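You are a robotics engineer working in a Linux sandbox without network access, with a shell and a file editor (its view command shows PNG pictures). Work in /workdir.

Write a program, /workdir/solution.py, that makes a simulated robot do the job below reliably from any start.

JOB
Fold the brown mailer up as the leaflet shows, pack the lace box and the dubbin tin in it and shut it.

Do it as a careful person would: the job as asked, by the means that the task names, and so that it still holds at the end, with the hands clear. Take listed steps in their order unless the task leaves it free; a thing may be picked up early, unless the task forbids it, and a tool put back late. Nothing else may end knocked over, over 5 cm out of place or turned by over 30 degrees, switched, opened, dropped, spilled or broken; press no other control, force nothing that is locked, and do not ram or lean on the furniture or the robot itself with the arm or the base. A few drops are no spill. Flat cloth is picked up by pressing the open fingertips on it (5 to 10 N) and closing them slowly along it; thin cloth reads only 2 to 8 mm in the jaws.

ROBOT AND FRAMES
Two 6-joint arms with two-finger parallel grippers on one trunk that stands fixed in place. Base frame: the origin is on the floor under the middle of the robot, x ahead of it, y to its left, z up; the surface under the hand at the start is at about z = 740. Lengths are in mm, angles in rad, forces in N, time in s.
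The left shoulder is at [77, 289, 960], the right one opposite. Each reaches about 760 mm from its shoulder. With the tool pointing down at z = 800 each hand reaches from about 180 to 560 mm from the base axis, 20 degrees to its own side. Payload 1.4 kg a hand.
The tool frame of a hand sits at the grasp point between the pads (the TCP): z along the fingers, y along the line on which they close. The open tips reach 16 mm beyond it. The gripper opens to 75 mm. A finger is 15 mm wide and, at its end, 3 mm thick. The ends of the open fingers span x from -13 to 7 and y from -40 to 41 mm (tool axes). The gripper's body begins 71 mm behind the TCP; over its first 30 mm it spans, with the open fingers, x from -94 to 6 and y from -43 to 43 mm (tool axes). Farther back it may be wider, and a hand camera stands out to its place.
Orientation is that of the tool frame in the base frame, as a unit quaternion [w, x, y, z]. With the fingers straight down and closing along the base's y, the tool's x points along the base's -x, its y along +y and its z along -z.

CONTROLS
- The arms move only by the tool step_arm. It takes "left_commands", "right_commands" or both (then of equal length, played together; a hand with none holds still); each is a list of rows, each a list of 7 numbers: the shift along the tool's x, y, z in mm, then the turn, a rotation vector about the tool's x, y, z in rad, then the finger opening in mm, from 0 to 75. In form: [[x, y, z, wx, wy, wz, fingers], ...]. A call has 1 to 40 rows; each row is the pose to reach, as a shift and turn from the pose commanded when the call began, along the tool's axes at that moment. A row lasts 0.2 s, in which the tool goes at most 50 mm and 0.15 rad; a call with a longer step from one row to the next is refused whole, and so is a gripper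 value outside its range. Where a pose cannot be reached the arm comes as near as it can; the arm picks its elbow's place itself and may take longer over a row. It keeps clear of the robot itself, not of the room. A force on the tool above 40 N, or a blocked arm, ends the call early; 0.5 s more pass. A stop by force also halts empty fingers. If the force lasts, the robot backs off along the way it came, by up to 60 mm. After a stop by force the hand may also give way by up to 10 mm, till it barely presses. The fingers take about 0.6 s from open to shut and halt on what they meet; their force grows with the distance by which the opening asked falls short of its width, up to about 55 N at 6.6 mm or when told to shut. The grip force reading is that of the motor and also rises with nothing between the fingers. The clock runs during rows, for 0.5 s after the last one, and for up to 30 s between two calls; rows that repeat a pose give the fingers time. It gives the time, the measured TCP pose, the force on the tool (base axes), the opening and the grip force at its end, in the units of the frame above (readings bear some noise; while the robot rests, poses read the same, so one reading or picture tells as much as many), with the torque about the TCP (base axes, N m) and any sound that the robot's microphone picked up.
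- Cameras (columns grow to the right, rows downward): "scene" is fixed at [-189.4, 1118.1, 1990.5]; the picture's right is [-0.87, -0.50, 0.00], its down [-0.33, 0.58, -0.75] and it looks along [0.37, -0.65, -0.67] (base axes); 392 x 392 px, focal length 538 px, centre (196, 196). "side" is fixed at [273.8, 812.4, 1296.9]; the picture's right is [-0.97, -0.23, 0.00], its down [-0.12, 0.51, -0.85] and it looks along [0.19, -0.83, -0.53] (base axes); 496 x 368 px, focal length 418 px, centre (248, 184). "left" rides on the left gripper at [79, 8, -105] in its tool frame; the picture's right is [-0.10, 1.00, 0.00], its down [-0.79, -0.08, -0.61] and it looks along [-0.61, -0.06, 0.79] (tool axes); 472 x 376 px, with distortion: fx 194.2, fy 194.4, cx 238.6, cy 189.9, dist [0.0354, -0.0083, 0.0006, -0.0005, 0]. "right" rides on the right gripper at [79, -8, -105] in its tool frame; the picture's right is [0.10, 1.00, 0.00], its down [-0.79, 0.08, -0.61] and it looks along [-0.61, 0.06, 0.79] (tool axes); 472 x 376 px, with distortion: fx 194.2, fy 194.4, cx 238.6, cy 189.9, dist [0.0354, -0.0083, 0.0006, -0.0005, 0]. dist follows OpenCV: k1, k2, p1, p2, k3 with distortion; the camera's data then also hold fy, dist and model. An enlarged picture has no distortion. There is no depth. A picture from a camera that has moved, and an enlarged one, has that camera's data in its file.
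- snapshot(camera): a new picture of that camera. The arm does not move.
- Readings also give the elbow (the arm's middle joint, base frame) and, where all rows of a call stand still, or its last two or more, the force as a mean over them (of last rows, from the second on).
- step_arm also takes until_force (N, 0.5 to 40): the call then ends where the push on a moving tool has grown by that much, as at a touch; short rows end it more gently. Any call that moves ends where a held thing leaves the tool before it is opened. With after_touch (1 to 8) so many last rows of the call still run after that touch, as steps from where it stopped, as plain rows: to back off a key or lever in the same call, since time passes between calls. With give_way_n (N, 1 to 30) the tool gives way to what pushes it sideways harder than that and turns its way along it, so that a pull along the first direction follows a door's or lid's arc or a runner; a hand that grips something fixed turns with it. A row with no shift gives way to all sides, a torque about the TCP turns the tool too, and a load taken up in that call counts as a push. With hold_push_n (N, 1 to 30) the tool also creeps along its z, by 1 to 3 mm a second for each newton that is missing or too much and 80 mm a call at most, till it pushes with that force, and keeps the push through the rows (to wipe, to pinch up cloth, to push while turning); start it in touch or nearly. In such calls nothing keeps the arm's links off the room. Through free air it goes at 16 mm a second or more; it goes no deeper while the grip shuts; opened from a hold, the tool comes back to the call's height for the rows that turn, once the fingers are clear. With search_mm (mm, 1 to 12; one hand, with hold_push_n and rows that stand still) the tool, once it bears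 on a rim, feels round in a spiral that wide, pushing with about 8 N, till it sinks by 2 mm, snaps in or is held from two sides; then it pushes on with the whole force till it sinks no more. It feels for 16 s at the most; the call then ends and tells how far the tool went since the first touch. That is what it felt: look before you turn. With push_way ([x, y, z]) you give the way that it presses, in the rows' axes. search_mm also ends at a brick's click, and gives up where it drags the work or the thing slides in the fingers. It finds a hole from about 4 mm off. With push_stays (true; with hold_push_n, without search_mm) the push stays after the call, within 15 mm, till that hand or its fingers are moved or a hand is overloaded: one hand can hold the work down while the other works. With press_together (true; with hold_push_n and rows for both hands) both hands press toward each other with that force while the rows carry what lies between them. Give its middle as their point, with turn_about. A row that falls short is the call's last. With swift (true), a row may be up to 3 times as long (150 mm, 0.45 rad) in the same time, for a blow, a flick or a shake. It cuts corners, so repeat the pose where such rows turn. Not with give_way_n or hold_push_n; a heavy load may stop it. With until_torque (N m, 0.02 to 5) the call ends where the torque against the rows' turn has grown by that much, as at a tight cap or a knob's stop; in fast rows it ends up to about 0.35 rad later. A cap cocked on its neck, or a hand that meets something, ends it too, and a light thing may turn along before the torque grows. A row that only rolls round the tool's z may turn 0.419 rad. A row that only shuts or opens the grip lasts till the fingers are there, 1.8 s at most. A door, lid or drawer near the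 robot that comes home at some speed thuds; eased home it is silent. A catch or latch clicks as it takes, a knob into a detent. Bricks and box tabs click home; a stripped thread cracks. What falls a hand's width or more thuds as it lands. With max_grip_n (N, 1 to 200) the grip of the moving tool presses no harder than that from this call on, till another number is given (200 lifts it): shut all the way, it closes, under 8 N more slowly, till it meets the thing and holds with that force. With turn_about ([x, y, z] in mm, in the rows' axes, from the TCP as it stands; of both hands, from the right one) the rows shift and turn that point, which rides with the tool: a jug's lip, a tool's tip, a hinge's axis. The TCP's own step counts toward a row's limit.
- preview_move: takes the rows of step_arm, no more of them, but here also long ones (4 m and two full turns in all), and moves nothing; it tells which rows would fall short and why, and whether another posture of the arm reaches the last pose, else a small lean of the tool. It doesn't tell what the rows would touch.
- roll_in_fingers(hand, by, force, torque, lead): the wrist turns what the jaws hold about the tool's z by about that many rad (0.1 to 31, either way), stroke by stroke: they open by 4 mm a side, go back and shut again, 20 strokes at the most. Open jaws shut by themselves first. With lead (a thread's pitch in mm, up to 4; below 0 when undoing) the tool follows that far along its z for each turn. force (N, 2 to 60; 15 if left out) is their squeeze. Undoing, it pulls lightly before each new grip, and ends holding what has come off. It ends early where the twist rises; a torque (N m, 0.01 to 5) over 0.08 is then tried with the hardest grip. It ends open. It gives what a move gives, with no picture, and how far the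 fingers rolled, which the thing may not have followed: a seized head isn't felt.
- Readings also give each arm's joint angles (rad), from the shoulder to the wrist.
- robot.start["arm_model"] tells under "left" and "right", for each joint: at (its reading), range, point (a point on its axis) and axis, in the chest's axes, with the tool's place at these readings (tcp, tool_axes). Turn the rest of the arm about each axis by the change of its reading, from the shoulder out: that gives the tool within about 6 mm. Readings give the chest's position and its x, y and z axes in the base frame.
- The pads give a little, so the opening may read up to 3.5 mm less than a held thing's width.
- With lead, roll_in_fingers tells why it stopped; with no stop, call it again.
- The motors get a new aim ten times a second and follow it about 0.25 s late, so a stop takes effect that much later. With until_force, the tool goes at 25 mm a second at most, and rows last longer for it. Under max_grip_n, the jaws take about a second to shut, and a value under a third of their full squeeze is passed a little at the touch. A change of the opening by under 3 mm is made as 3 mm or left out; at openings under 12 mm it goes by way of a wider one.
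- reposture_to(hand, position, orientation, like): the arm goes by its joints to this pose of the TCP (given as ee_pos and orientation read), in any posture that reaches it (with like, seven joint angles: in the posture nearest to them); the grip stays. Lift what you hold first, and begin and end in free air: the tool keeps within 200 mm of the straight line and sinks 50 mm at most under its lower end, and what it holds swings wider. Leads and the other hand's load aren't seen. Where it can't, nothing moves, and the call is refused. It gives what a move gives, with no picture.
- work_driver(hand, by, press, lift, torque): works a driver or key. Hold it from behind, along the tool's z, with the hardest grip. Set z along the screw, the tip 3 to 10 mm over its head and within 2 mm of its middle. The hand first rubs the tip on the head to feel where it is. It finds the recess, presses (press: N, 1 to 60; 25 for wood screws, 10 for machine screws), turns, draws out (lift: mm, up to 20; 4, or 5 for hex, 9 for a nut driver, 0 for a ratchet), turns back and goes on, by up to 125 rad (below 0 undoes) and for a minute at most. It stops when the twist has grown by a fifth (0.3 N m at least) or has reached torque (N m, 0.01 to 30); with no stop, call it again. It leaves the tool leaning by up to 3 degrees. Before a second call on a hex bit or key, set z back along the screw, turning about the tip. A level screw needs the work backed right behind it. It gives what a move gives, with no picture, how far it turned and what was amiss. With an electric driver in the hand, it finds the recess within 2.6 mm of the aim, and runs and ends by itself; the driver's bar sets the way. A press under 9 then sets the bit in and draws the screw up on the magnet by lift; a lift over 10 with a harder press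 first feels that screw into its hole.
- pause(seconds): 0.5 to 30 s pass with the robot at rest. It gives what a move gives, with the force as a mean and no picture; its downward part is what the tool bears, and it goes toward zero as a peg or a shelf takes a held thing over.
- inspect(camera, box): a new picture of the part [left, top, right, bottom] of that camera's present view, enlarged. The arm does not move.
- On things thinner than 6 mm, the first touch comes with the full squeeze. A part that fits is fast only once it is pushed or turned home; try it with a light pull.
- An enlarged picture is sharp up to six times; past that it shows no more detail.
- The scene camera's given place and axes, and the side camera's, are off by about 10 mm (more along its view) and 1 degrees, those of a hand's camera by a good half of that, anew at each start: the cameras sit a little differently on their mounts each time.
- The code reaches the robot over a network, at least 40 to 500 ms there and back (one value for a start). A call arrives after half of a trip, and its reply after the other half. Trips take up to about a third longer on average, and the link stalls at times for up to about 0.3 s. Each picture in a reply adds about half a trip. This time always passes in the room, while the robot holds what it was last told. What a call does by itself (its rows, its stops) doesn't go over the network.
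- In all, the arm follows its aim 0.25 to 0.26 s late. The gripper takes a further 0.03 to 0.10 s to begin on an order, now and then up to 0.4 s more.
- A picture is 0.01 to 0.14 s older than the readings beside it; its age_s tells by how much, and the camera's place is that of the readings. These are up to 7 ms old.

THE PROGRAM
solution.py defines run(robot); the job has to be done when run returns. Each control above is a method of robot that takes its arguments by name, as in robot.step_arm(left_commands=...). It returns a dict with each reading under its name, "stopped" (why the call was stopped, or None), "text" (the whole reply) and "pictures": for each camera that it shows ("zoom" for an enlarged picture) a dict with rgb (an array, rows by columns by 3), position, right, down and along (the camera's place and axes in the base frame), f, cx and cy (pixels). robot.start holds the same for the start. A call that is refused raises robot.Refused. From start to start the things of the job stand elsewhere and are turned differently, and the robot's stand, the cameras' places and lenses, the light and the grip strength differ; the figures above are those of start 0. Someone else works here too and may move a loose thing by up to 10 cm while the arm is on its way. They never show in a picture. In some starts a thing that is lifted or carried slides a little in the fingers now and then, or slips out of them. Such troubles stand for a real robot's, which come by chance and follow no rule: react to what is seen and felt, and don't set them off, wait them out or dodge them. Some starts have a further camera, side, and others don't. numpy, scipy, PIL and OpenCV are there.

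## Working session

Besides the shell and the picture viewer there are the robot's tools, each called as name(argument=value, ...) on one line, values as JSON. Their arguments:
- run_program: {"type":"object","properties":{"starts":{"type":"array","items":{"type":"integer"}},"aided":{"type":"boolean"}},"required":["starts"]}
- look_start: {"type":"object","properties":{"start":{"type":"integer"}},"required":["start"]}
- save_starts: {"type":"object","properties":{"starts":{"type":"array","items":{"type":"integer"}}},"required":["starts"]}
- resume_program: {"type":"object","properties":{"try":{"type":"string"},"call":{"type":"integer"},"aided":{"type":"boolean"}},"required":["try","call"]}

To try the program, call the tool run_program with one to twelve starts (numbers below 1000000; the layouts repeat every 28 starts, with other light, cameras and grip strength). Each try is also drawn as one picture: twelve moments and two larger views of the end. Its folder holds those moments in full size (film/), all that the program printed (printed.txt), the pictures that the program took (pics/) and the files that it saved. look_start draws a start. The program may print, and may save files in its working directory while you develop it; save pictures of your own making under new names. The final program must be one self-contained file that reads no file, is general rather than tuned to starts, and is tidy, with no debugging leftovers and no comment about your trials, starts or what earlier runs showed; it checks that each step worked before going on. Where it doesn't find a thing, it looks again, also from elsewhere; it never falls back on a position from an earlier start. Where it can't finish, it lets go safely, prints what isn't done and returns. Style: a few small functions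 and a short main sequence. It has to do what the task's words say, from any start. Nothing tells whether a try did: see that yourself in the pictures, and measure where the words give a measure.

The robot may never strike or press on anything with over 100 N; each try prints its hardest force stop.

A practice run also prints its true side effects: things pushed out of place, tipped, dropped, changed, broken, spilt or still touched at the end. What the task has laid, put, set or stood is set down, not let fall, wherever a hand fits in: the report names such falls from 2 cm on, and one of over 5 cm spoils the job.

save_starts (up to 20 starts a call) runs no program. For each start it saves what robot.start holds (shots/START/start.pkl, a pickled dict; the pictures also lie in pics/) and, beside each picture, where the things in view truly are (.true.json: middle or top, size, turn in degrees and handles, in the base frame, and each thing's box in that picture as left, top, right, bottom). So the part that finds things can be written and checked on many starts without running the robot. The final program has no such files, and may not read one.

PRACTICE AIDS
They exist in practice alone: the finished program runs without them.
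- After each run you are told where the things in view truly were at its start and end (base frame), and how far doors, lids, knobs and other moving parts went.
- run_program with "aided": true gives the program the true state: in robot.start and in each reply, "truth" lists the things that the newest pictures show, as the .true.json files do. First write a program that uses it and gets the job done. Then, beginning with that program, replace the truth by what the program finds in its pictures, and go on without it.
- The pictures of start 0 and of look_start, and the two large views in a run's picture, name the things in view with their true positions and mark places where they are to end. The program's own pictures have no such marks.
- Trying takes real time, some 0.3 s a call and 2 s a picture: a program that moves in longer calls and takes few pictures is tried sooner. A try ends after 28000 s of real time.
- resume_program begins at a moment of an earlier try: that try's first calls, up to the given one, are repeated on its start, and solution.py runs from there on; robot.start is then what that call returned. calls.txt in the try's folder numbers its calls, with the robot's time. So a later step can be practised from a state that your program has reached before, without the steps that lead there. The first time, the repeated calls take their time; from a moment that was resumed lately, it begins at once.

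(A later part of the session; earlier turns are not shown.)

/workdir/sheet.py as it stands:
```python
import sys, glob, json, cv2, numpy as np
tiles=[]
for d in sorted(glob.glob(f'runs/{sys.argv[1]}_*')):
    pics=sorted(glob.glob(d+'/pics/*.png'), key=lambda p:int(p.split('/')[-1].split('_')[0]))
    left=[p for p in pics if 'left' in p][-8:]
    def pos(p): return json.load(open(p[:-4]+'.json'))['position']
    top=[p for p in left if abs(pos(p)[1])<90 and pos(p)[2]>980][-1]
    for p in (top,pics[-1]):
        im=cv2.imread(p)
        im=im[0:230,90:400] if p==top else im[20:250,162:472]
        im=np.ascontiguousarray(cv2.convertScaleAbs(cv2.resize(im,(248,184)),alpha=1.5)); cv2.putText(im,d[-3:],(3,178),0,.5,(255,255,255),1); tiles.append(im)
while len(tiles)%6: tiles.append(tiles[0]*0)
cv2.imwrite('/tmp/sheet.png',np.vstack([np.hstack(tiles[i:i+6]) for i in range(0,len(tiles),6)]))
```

View /tmp/sheet.png

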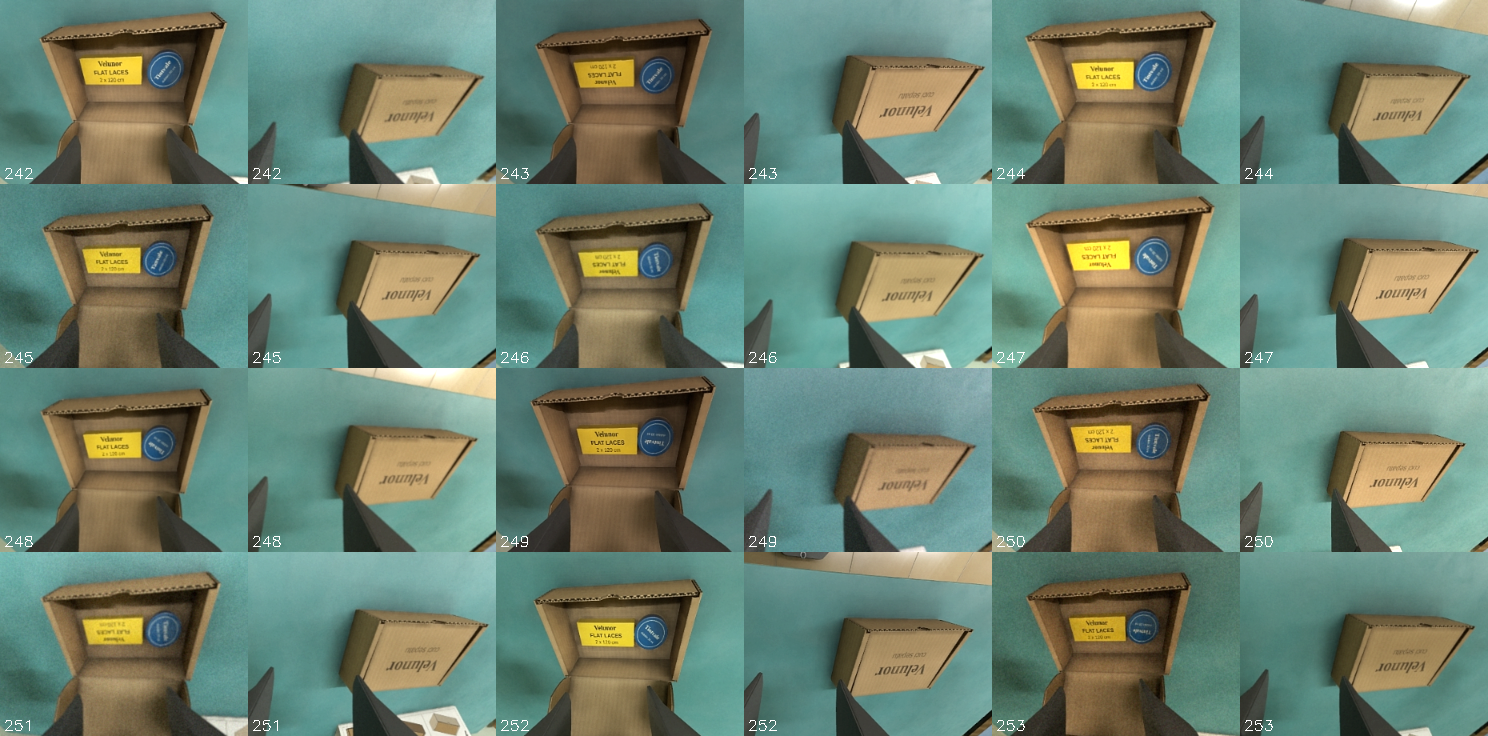

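run_program(starts=[254,255,256,257])

```text
start 254: the program ran to its end; ended at 1056 s after 634 calls; force stops 1, the hardest at 40 N; side effects: none; picture: runs/102_start254/film.png
truly, at the start (base frame, mm): brown mailer middle [452.0, 69.0, 741.0], turned -95.0 degrees; lace box middle [356.0, -232.0, 748.0], turned -14.0 degrees; brown mailer inside top [456.0, 69.0, 743.0], turned -95.0 degrees; dubbin tin middle [345.0, 272.0, 749.0], turned -42.0 degrees; brown mailer left front ear middle [374.0, 198.0, 741.0], turned to -0.0 degrees (shut 90.0, open 0.0); brown mailer front wall middle [363.0, 77.0, 741.0], turned to 0.0 degrees (shut 90.0, open 0.0); brown mailer left outer wall middle [464.0, 199.0, 741.0], turned to -0.0 degrees (shut 90.0, open 0.0); brown mailer left wall top middle [467.0, 233.0, 741.0], turned to 0.0 degrees (shut 90.0, open 0.0); brown mailer left inner wall middle [469.0, 268.0, 741.0], turned to 0.0 degrees (shut 90.0, open 0.0); brown mailer left back ear middle [552.0, 182.0, 741.0], turned to 0.0 degrees (shut 90.0, open 0.0); brown mailer right front ear middle [353.0, -44.0, 741.0], turned to -0.0 degrees (shut 90.0, open 0.0); brown mailer back wall middle [543.0, 61.0, 741.0], turned to -0.0 degrees (shut 90.0, open 0.0); brown mailer right outer wall middle [441.0, -60.0, 741.0], turned to -0.0 degrees (shut 90.0, open 0.0); brown mailer right wall top middle [438.0, -95.0, 741.0], turned to 0.0 degrees (shut 90.0, open 0.0); brown mailer right inner wall middle [435.0, -129.0, 741.0], turned to 0.0 degrees (shut 90.0, open 0.0); brown mailer left lid wing middle [641.0, 164.0, 741.0], turned to 0.0 degrees (shut 90.0, open 0.0)
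truly, at the end (base frame, mm): brown mailer middle [382.0, 1.0, 741.0], turned -88.0 degrees; lace box middle [387.0, -23.0, 751.0], turned 91.0 degrees; brown mailer inside top [386.0, 1.0, 743.0], turned -88.0 degrees; dubbin tin middle [382.0, 52.0, 752.0], turned -160.0 degrees; brown mailer left wall top middle [379.0, 96.0, 804.0], turned to 93.6 degrees (shut 90.0, open 0.0); brown mailer right wall top middle [385.0, -94.0, 804.0], turned to 94.3 degrees (shut 90.0, open 0.0); brown mailer left outer wall middle [379.0, 99.0, 773.0], turned to 89.6 degrees (shut 90.0, open 0.0); brown mailer left front ear middle [346.0, 95.0, 772.0], turned to 89.5 degrees (shut 90.0, open 0.0); brown mailer right front ear middle [352.0, -95.0, 772.0], turned to 89.5 degrees (shut 90.0, open 0.0); brown mailer right outer wall middle [385.0, -98.0, 773.0], turned to 89.6 degrees (shut 90.0, open 0.0); brown mailer left lid wing middle [380.0, 87.0, 779.0], turned to 92.4 degrees (shut 90.0, open 0.0); brown mailer left inner wall middle [379.0, 92.0, 773.0], turned to 85.7 degrees (shut 90.0, open 0.0); brown mailer right lid wing middle [385.0, -86.0, 779.0], turned to 90.8 degrees (shut 90.0, open 0.0); brown mailer right inner wall middle [385.0, -91.0, 773.0], turned to 85.0 degrees (shut 90.0, open 0.0); brown mailer left back ear middle [411.0, 97.0, 771.0], turned to 89.5 degrees (shut 90.0, open 0.0); brown mailer right back ear middle [417.0, -93.0, 771.0], turned to 89.5 degrees (shut 90.0, open 0.0)
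truly, parts that move: brown mailer left front ear turns from 90 (shut) to 0 (open) degrees: -0 at the start, -68.5 to 151.4 on the way, 89.5 at the end; brown mailer front wall turns from 90 (shut) to 0 (open) degrees: 0 at the start, 0 to 158 on the way, 89.2 at the end; brown mailer left outer wall turns from 90 (shut) to 0 (open) degrees: -0 at the start, -0 to 90.4 on the way, 89.6 at the end; brown mailer left wall top turns from 90 (shut) to 0 (open) degrees: 0 at the start, -0.1 to 99 on the way, 93.6 at the end; brown mailer left inner wall turns from 90 (shut) to 0 (open) degrees: 0 at the start, 0 to 110.7 on the way, 85.7 at the end; brown mailer left back ear turns from 90 (shut) to 0 (open) degrees: 0 at the start, -71.7 to 149.2 on the way, 89.5 at the end; brown mailer right front ear turns from 90 (shut) to 0 (open) degrees: -0 at the start, -68.5 to 152 on the way, 89.5 at the end; brown mailer back wall turns from 90 (shut) to 0 (open) degrees: -0 at the start, -0 to 159 on the way, 91.2 at the end
The mailer is folded, packed and shut.

start 255: the program ran to its end; ended at 1129 s after 622 calls; force stops 1, the hardest at 40 N; side effects: none; picture: runs/102_start255/film.png
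truly, at the start (base frame, mm): brown mailer middle [394.0, 240.0, 741.0], turned -163.0 degrees; lace box middle [410.0, -202.0, 748.0], turned -34.0 degrees; brown mailer inside top [395.0, 236.0, 743.0], turned -163.0 degrees; dubbin tin middle [405.0, 451.0, 749.0], turned 77.0 degrees; brown mailer front wall middle [368.0, 326.0, 741.0], turned to 0.0 degrees (shut 90.0, open 0.0); brown mailer right front ear middle [252.0, 291.0, 741.0], turned to -0.0 degrees (shut 90.0, open 0.0); brown mailer left front ear middle [485.0, 360.0, 741.0], turned to -0.0 degrees (shut 90.0, open 0.0); brown mailer right outer wall middle [269.0, 203.0, 741.0], turned to -0.0 degrees (shut 90.0, open 0.0); brown mailer right wall top middle [236.0, 193.0, 741.0], turned to 0.0 degrees (shut 90.0, open 0.0); brown mailer right inner wall middle [203.0, 183.0, 741.0], turned to 0.0 degrees (shut 90.0, open 0.0); brown mailer left outer wall middle [518.0, 277.0, 741.0], turned to -0.0 degrees (shut 90.0, open 0.0); brown mailer left wall top middle [552.0, 287.0, 741.0], turned to 0.0 degrees (shut 90.0, open 0.0); brown mailer back wall middle [420.0, 153.0, 741.0], turned to -0.0 degrees (shut 90.0, open 0.0); brown mailer right back ear middle [303.0, 120.0, 741.0], turned to 0.0 degrees (shut 90.0, open 0.0); brown mailer left inner wall middle [585.0, 297.0, 741.0], turned to 0.0 degrees (shut 90.0, open 0.0); brown mailer left back ear middle [535.0, 189.0, 741.0], turned to 0.0 degrees (shut 90.0, open 0.0)
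truly, at the end (base frame, mm): brown mailer middle [379.0, -1.0, 741.0], turned -89.0 degrees; lace box middle [375.0, -31.0, 751.0], turned 90.0 degrees; brown mailer inside top [383.0, -1.0, 743.0], turned -89.0 degrees; dubbin tin middle [382.0, 50.0, 752.0], turned -43.0 degrees; brown mailer left wall top middle [378.0, 94.0, 804.0], turned to 94.2 degrees (shut 90.0, open 0.0); brown mailer right wall top middle [381.0, -96.0, 804.0], turned to 94.3 degrees (shut 90.0, open 0.0); brown mailer left front ear middle [345.0, 94.0, 772.0], turned to 89.5 degrees (shut 90.0, open 0.0); brown mailer left outer wall middle [378.0, 98.0, 773.0], turned to 89.6 degrees (shut 90.0, open 0.0); brown mailer right outer wall middle [381.0, -99.0, 773.0], turned to 89.6 degrees (shut 90.0, open 0.0); brown mailer right front ear middle [348.0, -96.0, 772.0], turned to 89.5 degrees (shut 90.0, open 0.0); brown mailer left inner wall middle [378.0, 91.0, 773.0], turned to 85.2 degrees (shut 90.0, open 0.0); brown mailer left lid wing middle [379.0, 85.0, 779.0], turned to 93.1 degrees (shut 90.0, open 0.0); brown mailer right lid wing middle [381.0, -87.0, 779.0], turned to 92.0 degrees (shut 90.0, open 0.0); brown mailer right inner wall middle [381.0, -92.0, 773.0], turned to 85.1 degrees (shut 90.0, open 0.0); brown mailer left back ear middle [410.0, 95.0, 771.0], turned to 89.5 degrees (shut 90.0, open 0.0); brown mailer right back ear middle [413.0, -95.0, 771.0], turned to 89.5 degrees (shut 90.0, open 0.0)
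truly, parts that move: brown mailer front wall turns from 90 (shut) to 0 (open) degrees: 0 at the start, 0 to 159.1 on the way, 89.2 at the end; brown mailer right front ear turns from 90 (shut) to 0 (open) degrees: -0 at the start, -71.9 to 152.3 on the way, 89.5 at the end; brown mailer left front ear turns from 90 (shut) to 0 (open) degrees: -0 at the start, -71.9 to 152.6 on the way, 89.5 at the end; brown mailer right outer wall turns from 90 (shut) to 0 (open) degrees: -0 at the start, -0 to 90.4 on the way, 89.6 at the end; brown mailer right wall top turns from 90 (shut) to 0 (open) degrees: 0 at the start, 0 to 98.4 on the way, 94.3 at the end; brown mailer right inner wall turns from 90 (shut) to 0 (open) degrees: 0 at the start, -0.1 to 108.8 on the way, 85.1 at the end; brown mailer left outer wall turns from 90 (shut) to 0 (open) degrees: -0 at the start, -0 to 90.4 on the way, 89.6 at the end; brown mailer left wall top turns from 90 (shut) to 0 (open) degrees: 0 at the start, -1 to 98.6 on the way, 94.2 at the end
The mailer is folded, packed and shut.

start 256: the program ran to its end; ended at 1081 s after 635 calls; force stops 0; side effects: none; picture: runs/102_start256/film.png
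truly, at the start (base frame, mm): brown mailer middle [352.0, 96.0, 741.0], turned -56.0 degrees; lace box middle [472.0, -184.0, 748.0], turned -105.0 degrees; brown mailer inside top [355.0, 98.0, 743.0], turned -56.0 degrees; dubbin tin middle [340.0, 409.0, 749.0], turned -47.0 degrees; brown mailer left back ear middle [359.0, 246.0, 741.0], turned to 0.0 degrees (shut 90.0, open 0.0); brown mailer left outer wall middle [280.0, 204.0, 741.0], turned to -0.0 degrees (shut 90.0, open 0.0); brown mailer left wall top middle [260.0, 233.0, 741.0], turned to 0.0 degrees (shut 90.0, open 0.0); brown mailer left inner wall middle [241.0, 261.0, 741.0], turned to 0.0 degrees (shut 90.0, open 0.0); brown mailer back wall middle [427.0, 147.0, 741.0], turned to -0.0 degrees (shut 90.0, open 0.0); brown mailer left front ear middle [211.0, 147.0, 741.0], turned to -0.0 degrees (shut 90.0, open 0.0); brown mailer left lid wing middle [440.0, 288.0, 741.0], turned to 0.0 degrees (shut 90.0, open 0.0); brown mailer lid middle [501.0, 196.0, 741.0], turned to -0.0 degrees (shut 90.0, open 0.0); brown mailer front wall middle [277.0, 46.0, 741.0], turned to 0.0 degrees (shut 90.0, open 0.0); brown mailer right back ear middle [494.0, 45.0, 741.0], turned to 0.0 degrees (shut 90.0, open 0.0); brown mailer tuck flap middle [572.0, 244.0, 741.0], turned to -0.0 degrees (shut 90.0, open 0.0); brown mailer right outer wall middle [425.0, -12.0, 741.0], turned to -0.0 degrees (shut 90.0, open 0.0)
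truly, at the end (base frame, mm): brown mailer middle [375.0, -6.0, 741.0], turned -90.0 degrees; lace box middle [378.0, -30.0, 751.0], turned -90.0 degrees; brown mailer inside top [379.0, -6.0, 743.0], turned -90.0 degrees; dubbin tin middle [378.0, 44.0, 752.0], turned 163.0 degrees; brown mailer left wall top middle [375.0, 90.0, 804.0], turned to 94.1 degrees (shut 90.0, open 0.0); brown mailer right wall top middle [376.0, -101.0, 804.0], turned to 94.4 degrees (shut 90.0, open 0.0); brown mailer left outer wall middle [375.0, 93.0, 773.0], turned to 89.6 degrees (shut 90.0, open 0.0); brown mailer left front ear middle [342.0, 89.0, 772.0], turned to 89.5 degrees (shut 90.0, open 0.0); brown mailer right front ear middle [343.0, -101.0, 772.0], turned to 89.5 degrees (shut 90.0, open 0.0); brown mailer right outer wall middle [376.0, -104.0, 773.0], turned to 89.6 degrees (shut 90.0, open 0.0); brown mailer left lid wing middle [376.0, 80.0, 779.0], turned to 92.8 degrees (shut 90.0, open 0.0); brown mailer left inner wall middle [375.0, 86.0, 773.0], turned to 85.2 degrees (shut 90.0, open 0.0); brown mailer right lid wing middle [376.0, -92.0, 779.0], turned to 92.3 degrees (shut 90.0, open 0.0); brown mailer right inner wall middle [376.0, -97.0, 773.0], turned to 84.9 degrees (shut 90.0, open 0.0); brown mailer left back ear middle [407.0, 90.0, 771.0], turned to 89.5 degrees (shut 90.0, open 0.0); brown mailer right back ear middle [408.0, -101.0, 771.0], turned to 89.5 degrees (shut 90.0, open 0.0)
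truly, parts that move: brown mailer left back ear turns from 90 (shut) to 0 (open) degrees: 0 at the start, -70.5 to 145.6 on the way, 89.5 at the end; brown mailer left outer wall turns from 90 (shut) to 0 (open) degrees: -0 at the start, -0 to 90.4 on the way, 89.6 at the end; brown mailer left wall top turns from 90 (shut) to 0 (open) degrees: 0 at the start, -0.5 to 99.4 on the way, 94.1 at the end; brown mailer left inner wall turns from 90 (shut) to 0 (open) degrees: 0 at the start, -0.2 to 110.2 on the way, 85.2 at the end; brown mailer back wall turns from 90 (shut) to 0 (open) degrees: -0 at the start, -0 to 158.6 on the way, 91.2 at the end; brown mailer left front ear turns from 90 (shut) to 0 (open) degrees: -0 at the start, -71.2 to 150.7 on the way, 89.5 at the end; brown mailer left lid wing turns from 90 (shut) to 0 (open) degrees: 0 at the start, -4.1 to 160.1 on the way, 92.8 at the end; brown mailer lid turns from 90 (shut) to 0 (open) degrees: -0 at the start, -62.5 to 91.1 on the way, 91.1 at the end
The mailer is folded, packed and shut.

start 257: the program ran to its end; ended at 1228 s after 664 calls; force stops 1, the hardest at 40 N; side effects: none; picture: runs/102_start257/film.png
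truly, at the start (base frame, mm): brown mailer middle [285.0, 86.0, 741.0], turned -88.0 degrees; lace box middle [510.0, -161.0, 748.0], turned -46.0 degrees; brown mailer inside top [289.0, 86.0, 743.0], turned -88.0 degrees; dubbin tin middle [515.0, 395.0, 749.0], turned 150.0 degrees; brown mailer right inner wall middle [290.0, -113.0, 741.0], turned to 0.0 degrees (shut 90.0, open 0.0); brown mailer left inner wall middle [279.0, 285.0, 741.0], turned to 0.0 degrees (shut 90.0, open 0.0); brown mailer right wall top middle [289.0, -79.0, 741.0], turned to 0.0 degrees (shut 90.0, open 0.0); brown mailer left wall top middle [280.0, 250.0, 741.0], turned to 0.0 degrees (shut 90.0, open 0.0); brown mailer right outer wall middle [288.0, -44.0, 741.0], turned to -0.0 degrees (shut 90.0, open 0.0); brown mailer left outer wall middle [281.0, 216.0, 741.0], turned to -0.0 degrees (shut 90.0, open 0.0); brown mailer right front ear middle [199.0, -38.0, 741.0], turned to -0.0 degrees (shut 90.0, open 0.0); brown mailer right back ear middle [377.0, -33.0, 741.0], turned to 0.0 degrees (shut 90.0, open 0.0); brown mailer left front ear middle [192.0, 204.0, 741.0], turned to -0.0 degrees (shut 90.0, open 0.0); brown mailer left back ear middle [371.0, 209.0, 741.0], turned to 0.0 degrees (shut 90.0, open 0.0)
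truly, at the end (base frame, mm): brown mailer middle [392.0, -10.0, 741.0], turned -89.0 degrees; lace box middle [396.0, -33.0, 751.0], turned 91.0 degrees; brown mailer inside top [396.0, -10.0, 743.0], turned -89.0 degrees; dubbin tin middle [393.0, 41.0, 752.0], turned 63.0 degrees; brown mailer left wall top middle [389.0, 85.0, 804.0], turned to 94.6 degrees (shut 90.0, open 0.0); brown mailer right wall top middle [394.0, -105.0, 804.0], turned to 94.5 degrees (shut 90.0, open 0.0); brown mailer left front ear middle [356.0, 84.0, 772.0], turned to 89.5 degrees (shut 90.0, open 0.0); brown mailer left outer wall middle [389.0, 89.0, 773.0], turned to 89.6 degrees (shut 90.0, open 0.0); brown mailer right front ear middle [361.0, -106.0, 772.0], turned to 89.5 degrees (shut 90.0, open 0.0); brown mailer right outer wall middle [394.0, -108.0, 773.0], turned to 89.6 degrees (shut 90.0, open 0.0); brown mailer left inner wall middle [390.0, 81.0, 773.0], turned to 84.8 degrees (shut 90.0, open 0.0); brown mailer left lid wing middle [390.0, 76.0, 779.0], turned to 93.4 degrees (shut 90.0, open 0.0); brown mailer right inner wall middle [394.0, -101.0, 773.0], turned to 84.9 degrees (shut 90.0, open 0.0); brown mailer right lid wing middle [395.0, -95.0, 779.0], turned to 93.3 degrees (shut 90.0, open 0.0); brown mailer left back ear middle [422.0, 86.0, 771.0], turned to 89.5 degrees (shut 90.0, open 0.0); brown mailer right back ear middle [426.0, -104.0, 771.0], turned to 89.5 degrees (shut 90.0, open 0.0)
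truly, parts that move: brown mailer right inner wall turns from 90 (shut) to 0 (open) degrees: 0 at the start, 0 to 105.6 on the way, 84.9 at the end; brown mailer left inner wall turns from 90 (shut) to 0 (open) degrees: 0 at the start, 0 to 110.1 on the way, 84.8 at the end; brown mailer right wall top turns from 90 (shut) to 0 (open) degrees: 0 at the start, -0.1 to 98.9 on the way, 94.5 at the end; brown mailer left wall top turns from 90 (shut) to 0 (open) degrees: 0 at the start, 0 to 99.1 on the way, 94.6 at the end; brown mailer right outer wall turns from 90 (shut) to 0 (open) degrees: -0 at the start, -0 to 90.4 on the way, 89.6 at the end; brown mailer left outer wall turns from 90 (shut) to 0 (open) degrees: -0 at the start, -0 to 90.4 on the way, 89.6 at the end; brown mailer right front ear turns from 90 (shut) to 0 (open) degrees: -0 at the start, -68.4 to 150.9 on the way, 89.5 at the end; brown mailer right back ear turns from 90 (shut) to 0 (open) degrees: 0 at the start, -65.5 to 148.9 on the way, 89.5 at the end
The mailer is folded, packed and shut.
```

```bash
cd /workdir; python3 sheet.py 102; cmp solution.py runs/102_start257/solution.py && cmp solution.py runs/100_start230/solution.py && echo same
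```

```text
same
```

View /tmp/sheet.png

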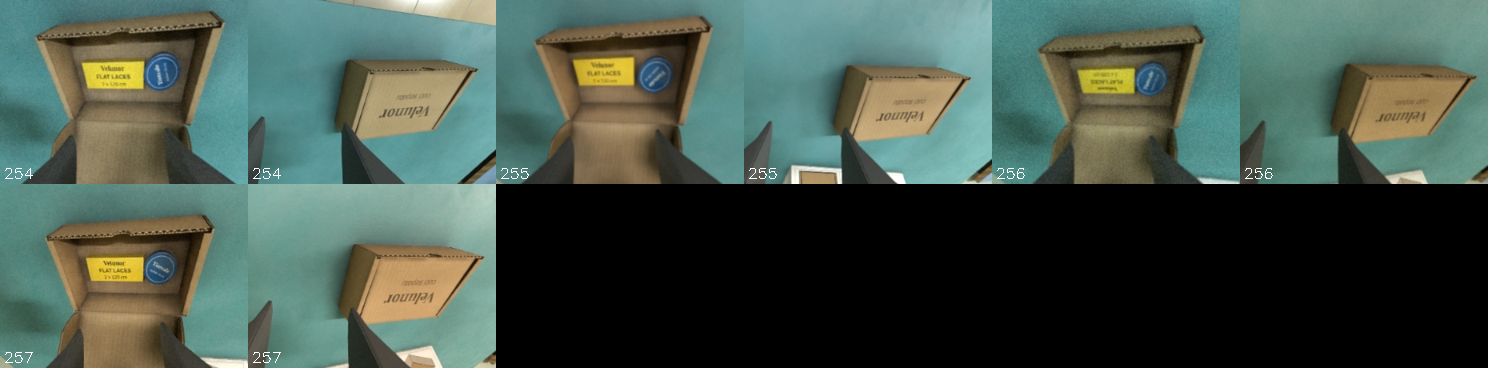

